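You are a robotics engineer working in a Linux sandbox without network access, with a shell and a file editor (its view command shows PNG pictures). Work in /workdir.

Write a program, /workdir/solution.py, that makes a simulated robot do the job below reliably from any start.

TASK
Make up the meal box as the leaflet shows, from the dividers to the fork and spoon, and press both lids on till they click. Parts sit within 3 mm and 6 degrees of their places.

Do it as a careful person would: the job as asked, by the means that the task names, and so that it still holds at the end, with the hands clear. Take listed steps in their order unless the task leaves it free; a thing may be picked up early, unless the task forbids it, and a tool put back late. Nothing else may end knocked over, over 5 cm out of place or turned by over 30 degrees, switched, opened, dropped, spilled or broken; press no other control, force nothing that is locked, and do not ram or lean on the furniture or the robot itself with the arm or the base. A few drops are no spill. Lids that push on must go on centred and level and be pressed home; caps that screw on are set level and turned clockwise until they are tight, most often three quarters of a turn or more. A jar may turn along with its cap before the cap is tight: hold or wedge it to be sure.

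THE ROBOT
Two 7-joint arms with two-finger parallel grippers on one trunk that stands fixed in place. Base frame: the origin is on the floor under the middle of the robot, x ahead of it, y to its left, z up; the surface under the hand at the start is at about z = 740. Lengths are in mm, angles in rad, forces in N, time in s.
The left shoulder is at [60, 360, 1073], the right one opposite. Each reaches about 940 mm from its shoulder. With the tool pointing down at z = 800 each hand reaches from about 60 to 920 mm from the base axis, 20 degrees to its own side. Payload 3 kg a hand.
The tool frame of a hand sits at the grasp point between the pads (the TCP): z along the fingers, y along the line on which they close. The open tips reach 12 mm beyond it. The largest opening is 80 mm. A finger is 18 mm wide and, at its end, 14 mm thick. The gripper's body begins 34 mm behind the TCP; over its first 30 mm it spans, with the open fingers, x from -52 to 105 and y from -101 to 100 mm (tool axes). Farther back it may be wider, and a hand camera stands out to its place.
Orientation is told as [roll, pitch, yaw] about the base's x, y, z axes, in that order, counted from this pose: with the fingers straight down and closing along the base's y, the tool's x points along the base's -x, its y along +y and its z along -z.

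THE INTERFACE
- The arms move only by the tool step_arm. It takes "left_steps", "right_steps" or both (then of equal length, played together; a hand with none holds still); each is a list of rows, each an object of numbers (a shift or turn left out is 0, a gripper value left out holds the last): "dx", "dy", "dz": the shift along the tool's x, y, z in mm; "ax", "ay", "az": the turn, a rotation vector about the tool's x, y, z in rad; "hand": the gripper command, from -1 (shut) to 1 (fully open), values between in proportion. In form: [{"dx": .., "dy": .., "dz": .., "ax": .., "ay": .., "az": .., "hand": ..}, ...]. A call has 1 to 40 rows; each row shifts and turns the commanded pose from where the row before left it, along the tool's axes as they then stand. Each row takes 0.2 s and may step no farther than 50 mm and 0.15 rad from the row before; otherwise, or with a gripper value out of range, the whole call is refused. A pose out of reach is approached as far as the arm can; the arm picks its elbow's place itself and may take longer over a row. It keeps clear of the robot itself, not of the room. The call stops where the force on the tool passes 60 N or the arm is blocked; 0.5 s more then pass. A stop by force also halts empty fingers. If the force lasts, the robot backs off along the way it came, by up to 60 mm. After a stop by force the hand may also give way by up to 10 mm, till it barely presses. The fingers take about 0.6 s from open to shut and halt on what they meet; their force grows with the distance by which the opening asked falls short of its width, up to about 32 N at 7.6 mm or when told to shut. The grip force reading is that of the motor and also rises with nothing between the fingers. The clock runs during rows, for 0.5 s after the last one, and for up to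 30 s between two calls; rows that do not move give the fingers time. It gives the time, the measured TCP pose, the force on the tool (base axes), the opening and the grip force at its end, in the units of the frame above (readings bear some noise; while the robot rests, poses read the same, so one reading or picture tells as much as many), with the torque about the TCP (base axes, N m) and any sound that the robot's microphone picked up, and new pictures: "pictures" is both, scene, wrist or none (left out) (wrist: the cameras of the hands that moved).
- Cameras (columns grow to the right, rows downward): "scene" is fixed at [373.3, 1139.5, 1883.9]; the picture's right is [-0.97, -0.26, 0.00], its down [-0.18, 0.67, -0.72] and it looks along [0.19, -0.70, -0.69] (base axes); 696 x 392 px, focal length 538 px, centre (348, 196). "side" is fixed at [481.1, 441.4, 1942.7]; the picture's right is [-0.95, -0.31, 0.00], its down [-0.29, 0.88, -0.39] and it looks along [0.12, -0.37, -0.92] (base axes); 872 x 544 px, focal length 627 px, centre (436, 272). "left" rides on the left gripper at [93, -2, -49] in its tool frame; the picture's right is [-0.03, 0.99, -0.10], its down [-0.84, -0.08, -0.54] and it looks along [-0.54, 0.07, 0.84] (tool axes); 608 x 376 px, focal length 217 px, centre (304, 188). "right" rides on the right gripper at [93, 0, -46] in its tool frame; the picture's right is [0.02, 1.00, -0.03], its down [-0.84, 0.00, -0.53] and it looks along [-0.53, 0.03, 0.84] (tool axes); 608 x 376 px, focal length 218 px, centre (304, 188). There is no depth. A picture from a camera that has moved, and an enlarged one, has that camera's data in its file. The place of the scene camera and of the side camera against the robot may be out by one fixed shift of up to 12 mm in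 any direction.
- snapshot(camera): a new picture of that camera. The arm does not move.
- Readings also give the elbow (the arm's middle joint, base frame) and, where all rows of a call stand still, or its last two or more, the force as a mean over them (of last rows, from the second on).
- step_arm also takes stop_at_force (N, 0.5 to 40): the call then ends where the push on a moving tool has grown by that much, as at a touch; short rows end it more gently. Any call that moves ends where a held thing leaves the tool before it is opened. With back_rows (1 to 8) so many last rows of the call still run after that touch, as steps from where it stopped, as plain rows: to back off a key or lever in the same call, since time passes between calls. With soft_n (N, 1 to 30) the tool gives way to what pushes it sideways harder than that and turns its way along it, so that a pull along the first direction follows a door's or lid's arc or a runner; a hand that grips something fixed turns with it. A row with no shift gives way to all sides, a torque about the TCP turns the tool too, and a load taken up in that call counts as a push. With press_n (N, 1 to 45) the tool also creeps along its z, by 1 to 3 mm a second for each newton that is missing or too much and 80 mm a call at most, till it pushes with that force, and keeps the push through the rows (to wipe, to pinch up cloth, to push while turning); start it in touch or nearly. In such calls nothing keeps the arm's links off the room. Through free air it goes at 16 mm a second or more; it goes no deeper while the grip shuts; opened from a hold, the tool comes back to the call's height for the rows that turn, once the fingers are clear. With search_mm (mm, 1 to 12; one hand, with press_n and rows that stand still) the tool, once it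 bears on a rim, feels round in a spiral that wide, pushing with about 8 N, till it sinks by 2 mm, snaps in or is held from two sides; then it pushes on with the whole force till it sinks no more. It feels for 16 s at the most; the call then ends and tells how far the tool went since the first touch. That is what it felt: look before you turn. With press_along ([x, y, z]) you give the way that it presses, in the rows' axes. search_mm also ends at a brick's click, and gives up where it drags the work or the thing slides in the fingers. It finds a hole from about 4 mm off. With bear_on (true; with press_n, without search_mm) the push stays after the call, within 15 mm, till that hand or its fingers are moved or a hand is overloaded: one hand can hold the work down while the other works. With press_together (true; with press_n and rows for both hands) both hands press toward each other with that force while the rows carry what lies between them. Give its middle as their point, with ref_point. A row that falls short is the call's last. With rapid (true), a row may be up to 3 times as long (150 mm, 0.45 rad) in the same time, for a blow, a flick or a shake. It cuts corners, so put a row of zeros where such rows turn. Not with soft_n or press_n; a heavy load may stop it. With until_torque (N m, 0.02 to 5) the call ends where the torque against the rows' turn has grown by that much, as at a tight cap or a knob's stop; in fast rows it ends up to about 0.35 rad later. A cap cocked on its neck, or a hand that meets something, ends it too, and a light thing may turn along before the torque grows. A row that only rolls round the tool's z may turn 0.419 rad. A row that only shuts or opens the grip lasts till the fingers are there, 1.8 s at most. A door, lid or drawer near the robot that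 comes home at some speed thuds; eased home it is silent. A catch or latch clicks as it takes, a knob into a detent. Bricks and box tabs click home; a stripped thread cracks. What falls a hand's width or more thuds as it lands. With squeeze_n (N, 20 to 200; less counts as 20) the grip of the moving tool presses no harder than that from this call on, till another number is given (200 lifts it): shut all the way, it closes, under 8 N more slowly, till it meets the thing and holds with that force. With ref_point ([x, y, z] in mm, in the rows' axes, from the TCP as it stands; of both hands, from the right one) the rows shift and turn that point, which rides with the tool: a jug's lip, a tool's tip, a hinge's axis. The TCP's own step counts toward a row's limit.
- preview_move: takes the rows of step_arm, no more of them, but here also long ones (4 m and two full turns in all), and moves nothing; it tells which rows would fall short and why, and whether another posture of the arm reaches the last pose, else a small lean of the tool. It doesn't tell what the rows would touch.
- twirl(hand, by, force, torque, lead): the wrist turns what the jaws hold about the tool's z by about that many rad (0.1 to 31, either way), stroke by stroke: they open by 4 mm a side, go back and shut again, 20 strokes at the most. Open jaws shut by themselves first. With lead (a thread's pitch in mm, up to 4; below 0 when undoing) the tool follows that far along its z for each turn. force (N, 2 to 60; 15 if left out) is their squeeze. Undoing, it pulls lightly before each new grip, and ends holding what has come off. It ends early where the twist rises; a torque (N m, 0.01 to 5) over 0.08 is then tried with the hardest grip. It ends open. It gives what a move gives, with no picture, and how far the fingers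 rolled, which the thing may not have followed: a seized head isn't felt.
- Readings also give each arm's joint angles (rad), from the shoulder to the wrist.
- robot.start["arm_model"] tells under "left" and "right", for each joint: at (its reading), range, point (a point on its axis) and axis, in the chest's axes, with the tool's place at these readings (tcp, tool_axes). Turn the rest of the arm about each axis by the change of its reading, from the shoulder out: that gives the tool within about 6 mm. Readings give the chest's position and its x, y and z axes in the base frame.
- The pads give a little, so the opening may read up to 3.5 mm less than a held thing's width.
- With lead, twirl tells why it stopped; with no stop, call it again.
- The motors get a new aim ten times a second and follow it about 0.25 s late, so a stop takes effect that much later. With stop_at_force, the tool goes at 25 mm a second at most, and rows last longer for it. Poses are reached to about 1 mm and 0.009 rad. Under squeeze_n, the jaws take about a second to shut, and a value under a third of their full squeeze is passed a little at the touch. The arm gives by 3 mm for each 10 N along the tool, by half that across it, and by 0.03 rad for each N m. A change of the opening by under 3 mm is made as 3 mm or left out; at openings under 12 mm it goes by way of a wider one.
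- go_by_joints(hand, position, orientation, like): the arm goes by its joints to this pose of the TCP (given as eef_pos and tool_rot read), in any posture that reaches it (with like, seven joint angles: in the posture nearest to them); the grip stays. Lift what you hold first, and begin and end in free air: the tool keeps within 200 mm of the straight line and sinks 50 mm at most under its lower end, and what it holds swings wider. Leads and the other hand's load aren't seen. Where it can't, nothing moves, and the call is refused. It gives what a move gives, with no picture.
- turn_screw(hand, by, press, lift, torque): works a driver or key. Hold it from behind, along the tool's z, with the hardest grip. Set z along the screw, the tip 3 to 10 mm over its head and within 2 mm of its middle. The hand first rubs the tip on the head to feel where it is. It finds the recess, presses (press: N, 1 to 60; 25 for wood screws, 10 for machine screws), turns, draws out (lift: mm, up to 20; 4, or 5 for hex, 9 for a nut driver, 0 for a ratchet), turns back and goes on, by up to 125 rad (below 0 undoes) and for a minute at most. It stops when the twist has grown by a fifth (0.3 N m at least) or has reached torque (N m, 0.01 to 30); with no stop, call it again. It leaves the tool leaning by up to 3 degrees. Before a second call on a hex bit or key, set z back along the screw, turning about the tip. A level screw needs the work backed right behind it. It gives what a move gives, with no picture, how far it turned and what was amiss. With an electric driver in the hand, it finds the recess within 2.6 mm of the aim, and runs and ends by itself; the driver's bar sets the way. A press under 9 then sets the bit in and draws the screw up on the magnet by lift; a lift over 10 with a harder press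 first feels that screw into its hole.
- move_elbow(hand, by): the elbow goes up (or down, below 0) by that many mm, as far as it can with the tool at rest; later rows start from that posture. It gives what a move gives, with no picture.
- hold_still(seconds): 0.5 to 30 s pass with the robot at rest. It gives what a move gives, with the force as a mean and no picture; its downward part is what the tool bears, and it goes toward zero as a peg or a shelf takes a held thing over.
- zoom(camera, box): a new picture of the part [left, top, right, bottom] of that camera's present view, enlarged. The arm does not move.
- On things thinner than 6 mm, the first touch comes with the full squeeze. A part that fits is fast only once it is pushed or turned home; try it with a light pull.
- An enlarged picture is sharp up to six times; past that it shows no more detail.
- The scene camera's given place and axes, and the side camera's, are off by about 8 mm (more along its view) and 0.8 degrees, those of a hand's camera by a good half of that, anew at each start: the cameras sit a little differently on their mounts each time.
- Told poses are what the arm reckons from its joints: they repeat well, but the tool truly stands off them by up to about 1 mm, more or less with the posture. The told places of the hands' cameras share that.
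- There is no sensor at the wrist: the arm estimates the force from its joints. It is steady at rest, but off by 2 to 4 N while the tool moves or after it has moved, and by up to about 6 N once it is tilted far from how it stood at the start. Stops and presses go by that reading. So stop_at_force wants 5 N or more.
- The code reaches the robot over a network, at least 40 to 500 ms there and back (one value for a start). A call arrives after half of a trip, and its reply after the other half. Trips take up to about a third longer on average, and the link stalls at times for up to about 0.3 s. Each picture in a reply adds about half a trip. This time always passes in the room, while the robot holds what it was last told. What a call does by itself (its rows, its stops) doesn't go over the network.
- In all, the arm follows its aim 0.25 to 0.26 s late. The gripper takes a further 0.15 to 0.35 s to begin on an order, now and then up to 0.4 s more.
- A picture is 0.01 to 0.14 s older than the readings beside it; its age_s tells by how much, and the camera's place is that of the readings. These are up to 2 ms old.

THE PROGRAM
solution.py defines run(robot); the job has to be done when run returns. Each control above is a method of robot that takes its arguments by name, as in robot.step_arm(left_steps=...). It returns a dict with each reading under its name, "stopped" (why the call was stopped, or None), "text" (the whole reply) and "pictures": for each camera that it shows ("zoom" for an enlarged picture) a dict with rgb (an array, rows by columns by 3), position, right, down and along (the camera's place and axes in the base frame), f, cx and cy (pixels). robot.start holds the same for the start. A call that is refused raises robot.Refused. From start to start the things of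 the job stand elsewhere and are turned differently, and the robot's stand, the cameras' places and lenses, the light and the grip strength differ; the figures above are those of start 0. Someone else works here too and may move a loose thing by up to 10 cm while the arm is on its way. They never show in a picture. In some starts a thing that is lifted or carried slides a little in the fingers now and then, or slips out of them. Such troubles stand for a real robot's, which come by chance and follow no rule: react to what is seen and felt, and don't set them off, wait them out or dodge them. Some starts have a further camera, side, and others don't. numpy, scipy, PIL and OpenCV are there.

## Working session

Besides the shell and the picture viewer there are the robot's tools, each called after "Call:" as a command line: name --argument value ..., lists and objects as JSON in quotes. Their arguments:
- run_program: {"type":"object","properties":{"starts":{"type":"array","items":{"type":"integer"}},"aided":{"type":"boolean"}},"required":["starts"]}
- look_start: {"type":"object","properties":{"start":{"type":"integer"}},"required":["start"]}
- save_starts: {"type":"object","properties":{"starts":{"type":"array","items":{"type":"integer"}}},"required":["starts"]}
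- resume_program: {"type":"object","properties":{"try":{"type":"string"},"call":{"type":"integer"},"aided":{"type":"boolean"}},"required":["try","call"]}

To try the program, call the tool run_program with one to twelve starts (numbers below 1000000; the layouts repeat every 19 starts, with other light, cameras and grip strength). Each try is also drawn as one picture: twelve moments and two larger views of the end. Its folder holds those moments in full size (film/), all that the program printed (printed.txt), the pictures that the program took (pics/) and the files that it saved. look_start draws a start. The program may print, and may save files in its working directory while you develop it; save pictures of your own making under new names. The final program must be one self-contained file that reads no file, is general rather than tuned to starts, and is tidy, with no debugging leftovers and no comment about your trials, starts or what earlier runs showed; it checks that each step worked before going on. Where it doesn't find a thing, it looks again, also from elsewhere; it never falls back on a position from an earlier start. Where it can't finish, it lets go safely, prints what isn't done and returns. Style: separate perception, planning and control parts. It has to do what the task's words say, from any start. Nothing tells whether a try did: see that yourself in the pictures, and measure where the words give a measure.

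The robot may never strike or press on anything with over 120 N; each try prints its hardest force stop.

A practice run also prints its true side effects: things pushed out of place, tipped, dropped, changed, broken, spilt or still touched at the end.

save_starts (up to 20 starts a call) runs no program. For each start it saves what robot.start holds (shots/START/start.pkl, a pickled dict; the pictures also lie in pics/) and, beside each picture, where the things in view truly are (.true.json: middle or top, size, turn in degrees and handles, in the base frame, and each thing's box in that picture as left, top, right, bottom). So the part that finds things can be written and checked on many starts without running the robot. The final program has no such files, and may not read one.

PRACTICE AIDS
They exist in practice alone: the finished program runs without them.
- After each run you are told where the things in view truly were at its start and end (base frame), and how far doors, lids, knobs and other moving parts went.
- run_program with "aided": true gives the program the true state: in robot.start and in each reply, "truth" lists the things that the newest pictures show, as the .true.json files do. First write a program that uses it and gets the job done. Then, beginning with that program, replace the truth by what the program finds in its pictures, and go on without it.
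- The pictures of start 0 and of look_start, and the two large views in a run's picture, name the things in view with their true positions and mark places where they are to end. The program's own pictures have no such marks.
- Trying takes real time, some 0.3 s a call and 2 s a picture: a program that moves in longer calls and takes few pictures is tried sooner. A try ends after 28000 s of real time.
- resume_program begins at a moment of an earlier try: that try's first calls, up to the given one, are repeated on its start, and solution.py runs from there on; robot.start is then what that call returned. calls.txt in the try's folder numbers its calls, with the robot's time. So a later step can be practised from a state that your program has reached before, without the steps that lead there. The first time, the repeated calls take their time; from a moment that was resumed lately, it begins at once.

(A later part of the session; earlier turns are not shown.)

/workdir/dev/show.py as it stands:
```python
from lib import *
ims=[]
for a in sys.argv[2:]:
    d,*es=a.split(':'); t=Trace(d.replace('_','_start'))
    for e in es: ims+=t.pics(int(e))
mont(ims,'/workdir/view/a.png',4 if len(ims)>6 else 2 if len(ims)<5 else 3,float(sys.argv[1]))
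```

```bash
cd /workdir; cp -r src src_037; sed -n '/take box lid/,$p' runs/037_start126/trace.txt | grep -v "stop_8" | cut -c1-205 | sed 's/box lid(held)//' | head -90
```

```text
#411 take box lid[929.9 -328.9 779.9]
   pick right [0. 0. 52.3] z[-0.56, 0.0, -0.83] open 25 cost 6.9
  E93 missing box lid[929.9 -328.9 779.9] -> d[0. 0. 0. 0. 0. 0.] | box l:97/38
   #417 r squee200 z803.8 F[1 1 -1] g13.6 
#418 put right
  E94 measure_load  -> True d[5.4 -0.1 -2.8 -0. -5.9 0. ] | box l:0/0,0/0,100/17,100/21
  E95 match_up  box[706.8 104.5 758.1] -> d[0.1 -0. -0. 0. 0. -0. ] d[0. 0. 0. 0. 0. 0.] | box l:0/0,0/0,100/18,100/21 box:77/163,79/131,100/84,100/81
  E96 measure_load  -> True d[-3.7 -0.1 2.7 -0.1 5.2 0.1] | box l:100/9,100/13,84/19,90/20
  E97 match_up  box[706.7 104.6 758.1] -> d[-1.9 0.1 0.8 0. 1.1 -0. ] d[-0. 0. 0. -0. 0. 0.] | box l:100/9,100/13,59/17,67/21 box:82/159,93/121,100/83,100/78
  E98 measure_load  -> True d[6. -0.1 -3. 0. -6.3 -0. ] | box l:0/0,0/0,100/19,95/21
  E99 match_up  box[706.7 104.5 758.1] -> d[0. -0. -0. -0. 0. 0.] d[-0. 0. 0. -0. -0. 0.] | box l:0/0,0/0,100/19,95/21 box:85/162,82/126,100/84,100/81
  E100 measure_load  -> True d[-3.6 -0. 2.8 0. 5.8 0. ] | box l:100/9,100/13,94/18,90/20
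  E101 match_up  box[706.6 104.6 758.1] -> d[-1.8 0.1 0.7 0. 0.9 0. ] d[0. 0. 0. 0. -0. 0.] | box l:100/10,100/13,68/19,76/21 box:78/158,92/123,100/83,100/79
Trying again: the box lid does not go into its seat.
#441 put right
  E102 measure_load  -> True d[5.6 0. -3.1 -0. -6.7 -0. ] | box l:0/0,0/0,94/18,95/21
  E103 match_up  box[706.6 104.3 758.1] -> d[-0. -0. 0. -0. -0. 0.] d[0. -0. 0. 0. 0. -0.] | box l:0/0,0/0,94/18,95/21 box:72/159,79/130,100/86,100/81
  E104 measure_load  -> True d[-3.2 -0.2 2.8 -0.1 5.9 0.1] | box l:100/9,100/13,94/18,90/20
  E105 match_up  box[706.6 104.6 758.1] -> d[-2. 0. 0.8 0. 1. 0. ] d[0. 0. 0. 0. 0. -0.] | box l:100/10,100/13,79/19,65/20 box:74/157,92/119,100/82,100/78
  E106 measure_load  -> True d[5.7 0.1 -3.1 0.1 -6.8 -0.1] | box l:0/0,0/0,94/18,95/21
  E107 match_up  box[706.6 104.6 758.1] -> d[-0. 0. 0. 0. -0. -0.] d[0. 0. 0. -0. 0. -0.] | box l:0/0,0/0,100/19,95/21 box:85/163,95/124,100/84,100/82
  E108 measure_load  -> True d[-3.3 -0.1 2.7 -0.1 5.5 0.1] | box l:100/9,100/13,94/18,95/20
  E109 match_up  box[706.6 104.8 758.1] -> d[-2.1 0.1 0.7 0. 0.7 -0. ] d[-0. 0. 0. 0. 0. -0.] | box l:100/9,100/13,56/18,67/21 box:75/155,93/116,100/83,100/79
Trying again: the box lid does not go into its seat.
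#464 put right
  E110 measure_load  -> True d[5.8 -0. -3. -0. -6.2 -0. ] | box l:0/0,0/0,100/19,95/21
  E111 match_up  box[706.8 104.2 758.1] -> d[0. -0. -0. -0. 0. 0.] d[0. -0. 0. 0. -0. -0.] | box l:0/0,0/0,100/19,95/21 box:77/160,76/125,100/84,100/81
  E112 measure_load  -> True d[-3.7 -0.1 2.8 -0.1 5.3 0.1] | box l:100/9,100/12,84/19,85/20
  E113 match_up  box[706.6 104.4 758.1] -> d[-2. 0.1 0.8 0.1 1. -0. ] d[-0. 0. 0. 0. 0. -0.] | box l:100/10,100/12,59/17,62/21 box:80/159,93/123,100/83,100/79
  E114 measure_load  -> True d[5.9 0. -3.1 0. -6.3 -0.1] | box l:0/0,0/0,94/17,100/21
  E115 match_up  box[706.7 104.5 758.1] -> d[0. -0. -0. -0. 0. 0.] d[0. 0. 0. 0. 0. -0.] | box l:0/0,0/0,100/19,95/21 box:86/161,88/126,100/84,100/82
  E116 measure_load  -> True d[-3.6 -0.1 2.9 -0. 5.9 0. ] | box l:100/9,100/13,94/18,90/20
  E117 match_up  box[706.6 104.5 758.1] -> d[-1.8 0. 0.7 -0. 0.8 0. ] d[0. 0. 0. -0. 0. -0.] | box l:100/10,100/13,68/19,70/20 box:77/157,92/121,100/82,100/79
Trying again: the box lid does not go into its seat.
   JOINTS left [1.8 0.7 -2. 2.6 0.7 1. -0.8] [0. -0.3 -0.3 2.6 -0.1 0.8 -0.1]
#488 put right
  E118 measure_load  -> True d[6. -0. -3.1 0. -6.7 -0. ] | box l:0/0,0/0,95/19,95/21
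  E119 match_up  box[706.9 104.3 758.1] -> d[0. 0. -0. 0. 0. -0.] d[-0. 0. 0. 0. 0. -0.] | box l:0/0,0/0,95/19,95/21 box:85/159,72/122,100/84,100/81
  E120 measure_load  -> True d[-3.6 -0.2 2.6 -0.2 5. 0.2] | box l:100/8,100/12,95/19,95/21
  E121 match_up  box[706.9 104.8 758.1] -> d[-2.2 0.1 1. 0.1 1.3 -0. ] d[-0. 0. 0. 0. 0. 0.] | box l:100/10,100/12,53/17,55/20 box:86/156,95/119,100/83,100/79
  E122 measure_load  -> True d[6. 0. -3.1 0.1 -6.3 -0.1] | box l:0/0,0/0,100/19,95/21
  E123 match_up  box[706.7 104.6 758.1] -> d[0. -0. -0. 0. 0. -0.] d[-0. -0. -0. 0. -0. -0.] | box l:0/0,0/0,95/19,95/21 box:90/162,96/125,100/84,100/82
  E124 measure_load  -> True d[-3.3 -0.2 2.3 -0.2 4.5 0.2] | box l:100/9,100/12,79/19,81/21
  E125 match_up  box[706.9 104.8 758.1] -> d[-2.1 0.1 0.9 0.1 1.3 -0. ] d[0. 0. 0. 0. 0. -0.] | box l:100/10,100/12,53/17,60/20 box:86/154,96/120,100/83,100/81
Trying again: the box lid does not go into its seat.
#511 put right
  E126 measure_load  -> True d[5.3 0.1 -2.8 0. -5.9 -0.1] | box l:0/0,0/0,94/17,100/21
  E127 match_up  box[706.7 104.6 758.1] -> d[0.2 0. -0. 0.1 0.1 -0. ] d[0. 0. 0. -0. -0. -0.] | box l:0/0,0/0,94/17,100/21 box:78/161,77/124,100/84,98/81
  E128 measure_load  -> True d[-3.2 -0.1 2.4 -0. 4.9 0.1] | box l:100/10,100/12,94/18,81/21
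  E129 match_up  box[706.7 104.8 758.1] -> d[-2.1 0.1 0.9 0. 1.1 0. ] d[0. 0. 0. 0. 0. 0.] | box l:90/10,100/12,53/17,67/21 box:84/157,93/118,100/82,100/80
  E130 measure_load  -> True d[5.7 0. -2.9 0.1 -6. -0.1] | box l:0/0,0/0,95/19,95/21
  E131 match_up  box[706.7 104.7 758.1] -> d[0. 0. -0. 0. 0. -0.] d[0. 0. 0. 0. 0. 0.] | box l:0/0,0/0,95/19,95/21 box:86/161,93/123,100/84,99/82
  E132 measure_load  -> True d[-3.1 -0.2 2.5 -0.1 5.2 0.1] | box l:100/10,100/13,94/18,90/20
  E133 match_up  box[706.8 105. 758.1] -> d[-2.5 0.1 1. 0. 1.3 -0. ] d[-0. 0. 0. 0. 0. -0.] | box l:100/10,100/13,61/18,67/21 box:86/155,92/116,100/82,100/79
Trying again: the box lid does not go into its seat.
#534 put right
  E134 measure_load  -> True d[5.9 0.1 -3.1 0.1 -6.6 -0.1] | box l:0/0,0/0,94/17,95/21
  E135 match_up  box[706.8 104.6 758.1] -> d[-0. 0.1 0. 0. -0. -0. ] d[0. 0. -0. 0. 0. 0.] | box l:0/0,0/0,94/18,95/21 box:81/159,75/126,100/84,100/81
  E136 measure_load  -> True d[-3.3 -0.2 2.6 -0.1 5.2 0.1] | box l:100/10,100/13,94/18,95/21
  E137 match_up  box[706.8 104.8 758.1] -> d[-2. 0. 0.8 -0. 1.2 0. ] d[0. 0. -0. 0. 0. 0.] | box l:100/10,100/13,61/18,65/20 box:83/155,92/117,100/82,100/79
  E138 measure_load  -> True d[5.7 0.1 -3. 0.1 -6.2 -0.1] | box l:0/0,0/0,100/18,95/21
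  E139 match_up  box[706.9 104.5 758.1] -> d[0. 0.1 -0. 0. 0. -0. ] d[-0. 0. 0. -0. -0. 0.] | box l:0/0,0/0,100/19,95/22 box:86/161,95/124,100/83,100/81
  E140 measure_load  -> True d[-3.3 -0.2 2.4 -0.2 4.7 0.1] | box l:100/8,100/12,94/18,90/20
  E141 match_up  box[706.9 104.6 758.1] -> d[-2.2 0.1 0.9 0.1 1.1 -0. ] d[0. 0. -0. -0. -0. 0.] | box l:100/9,100/11,59/17,65/20 box:84/156,94/114,100/83,100/80
Trying again: the box lid does not go into its seat.
#557 put right
  E142 measure_load  -> True d[5.8 -0. -2.9 0. -5.7 -0.1] | box l:0/0,0/0,100/19,95/21
  E143 match_up  box[706.7 104.5 758.1] -> d[0.1 -0. -0. -0. 0. 0. ] d[-0. 0. 0. 0. 0. 0.] | box l:0/0,0/0,95/19,95/21 box:79/160,81/119,100/84,100/81
  E144 measure_load  -> True d[-3.3 -0.2 2.6 -0.2 5.3 0.2] | box l:100/9,100/12,94/18,95/22
  E145 match_up  box[706.6 104.6 758.1] -> d[-2.5 0.1 0.8 0. 0.7 -0. ] d[0. 0. 0. -0. -0. -0.] | box l:100/10,100/12,59/17,60/20 box:85/156,94/115,100/83,100/80
  E146 measure_load  -> True d[5.8 0.1 -3. 0.1 -6.1 -0.2] | box l:0/0,0/0,100/19,95/21
  E147 match_up  box[706.5 104.7 758.1] -> d[0. 0. -0. 0. 0. -0.] d[0. 0. 0. -0. 0. 0.] | box l:0/0,0/0,100/19,95/21 box:87/164,93/122,100/84,100/81
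  E148 measure_load  -> True d[-3.1 -0.2 2.5 -0.1 5.2 0.1] | box l:100/9,100/12,94/18,90/20
  E149 match_up  box[706.6 104.7 758.1] -> d[-2.1 0. 0.7 -0. 0.6 0. ] d[0. 0. 0. 0. 0. -0.] | box l:100/10,100/12,59/17,65/20 box:85/155,96/115,100/83,100/79
Trying again: the box lid does not go into its seat.
#580 put right
  E150 measure_load  -> True d[5.4 0.1 -2.8 0.1 -5.8 -0.1] | box l:0/0,0/0,94/18,95/21
  E151 match_up  box[706.6 104.7 758.1] -> d[0. 0. -0. 0. 0. -0.] d[0. 0. 0. 0. 0. -0.] | box l:0/0,0/0,100/19,95/21 box:79/161,82/124,100/84,100/81
   lowered to 11.0 [-7.3 0.1 -8.2 0.1 0.1 0.3]
   lowered to 0.5 [-0.2 -0. -0.4 0.3 0.4 0. ]
   #591 r squee200 z821.5 F[0 -1 -1] g17.8 
  E152 measure box[706.8 103.8 758.1] -> True d[0.6 -0.6 0. -0. 0. -0.4] | box:7/176,15/206 long :0/5,0/83
  E153 measure box lid[706.4 103.9 797.5] -> True d[1. 0. 2. 0.8 -0. 0.4] | box l:100/62,98/51
MISFIT box lid [-0.4 -0.2 3.1] [-1.1 0.4 0.1]
#600 press_on box lid[706.4 103.9 797.5]
  E154 missing box lid[706.4 103.9 797.5] -> d[0. -0. -0. -0. 0. 0.] | box:94/108
   #607 l press25 z837.1 F[-12 5 25] g0.0 
   #611 l press45 z836.0 F[-19 5 44] g0.0 {'heard': 'snap'}
  E155 measure box[708.8 104.5 758.1] -> True d[1.3 1.7 -0. -0. 0. 0.2] | box:1/215,6/137 long :0/101,0/16
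  E156 measure box lid[708.7 104.8 795.5] -> True d[-0.3 -0.6 -2. -0.5 0.3 -0.2] | box l:100/41,100/65
```

```bash
cd /workdir/dev && python3 show.py 0.8 037_126:95:97:153; grep -n "MISFIT\|Trying" ../runs/037_start126/trace.txt | head -16 | cut -c1-100; grep -h "E14 " ../runs/03[567]_start{107,126}/trace.txt 2>/dev/null| cut -c1-120
```

```text
19:Trying again: the box is not where it was.
53:MISFIT long divider [0.4 -0. 0.9] [-0.1 0. -0. ]
73:MISFIT short divider [-2.8 0.2 1.1] [0.4 -0.2 0.1]
93:MISFIT short divider [-2.5 0.4 0.3] [0.2 -0.2 -0.4]
112:MISFIT rice tub [-0.8 0.1 1. ] [0.3 0.2 -0.2]
131:MISFIT stew tub [0.2 0.7 0.7] [0.2 0.3 0.2]
149:MISFIT sauce pot [-0.3 0.8 0.9] [0.3 0.2 -0. ]
167:MISFIT pot lid [-0.4 0.3 1.9] [0.5 0.1 -0. ]
174:MISFIT pot lid [-1.3 0. 0.8] [0.5 0.2 -0. ]
193:MISFIT fork [-0.1 -8.7 1.2] [0.6 -0. -0.3]
202:MISFIT fork [0.5 -0.9 0.9] [1.2 -0.2 -0. ]
221:MISFIT spoon [1.1 5.5 1.5] [1.8 -0.7 0.5]
230:MISFIT spoon [-0.2 0.8 1.2] [-1. -0.6 -0.1]
234:MISFIT fork [1.1 -0.4 0.9] [0.8 -0.3 -0.1]
237:MISFIT spoon [0. 0.7 1.2] [-0.4 -0.5 0.1]
253:Trying again: the box lid does not go into its seat.
  E14 measure box[820.3 125.1 760.1] -> True d[0. -0. -0. 0. 0. -0.] | box:87/283,99/276
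  E14 measure box[820.8 126.4 758.1] -> True d[0.2 0.1 0. 0. 0. -0. ] | box:78/295,99/270
```

View /workdir/view/a.png

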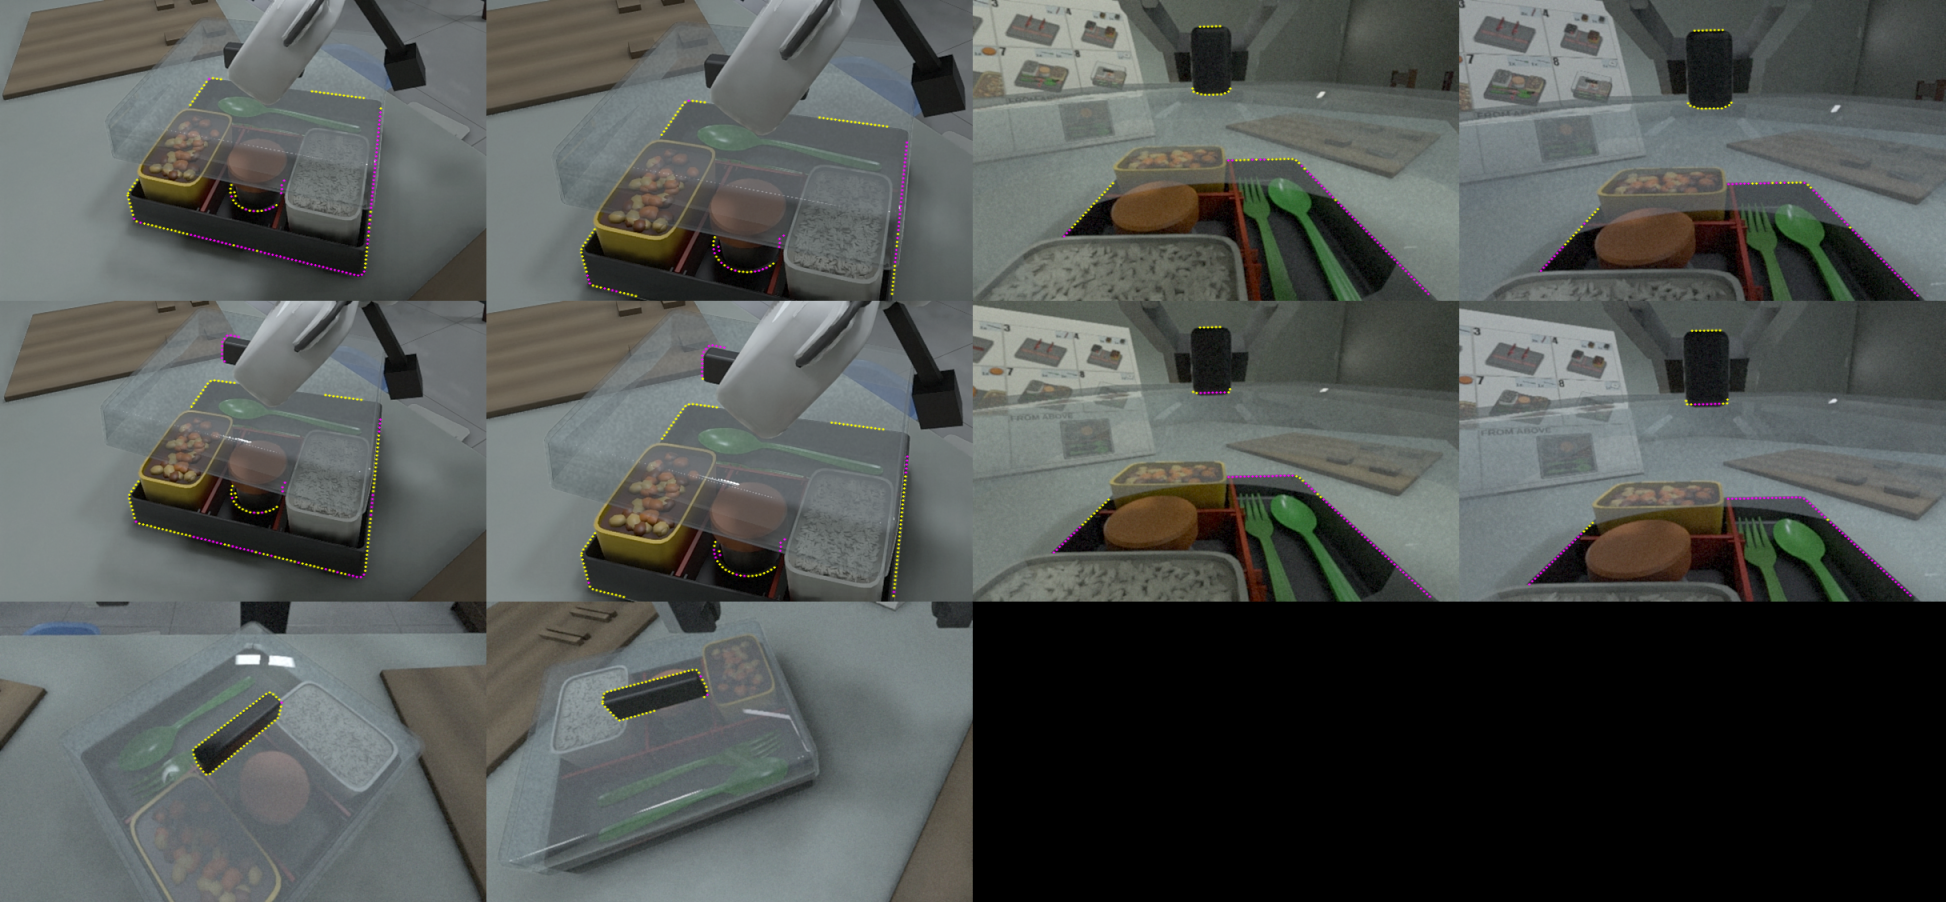

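```bash
cd /workdir && wc -l src/*.py
```

```text
   105 src/00_geometry.py
   243 src/10_shapes.py
   720 src/20_perception.py
   566 src/30_planning.py
   214 src/40_control.py
   559 src/50_job.py
  2407 total
```

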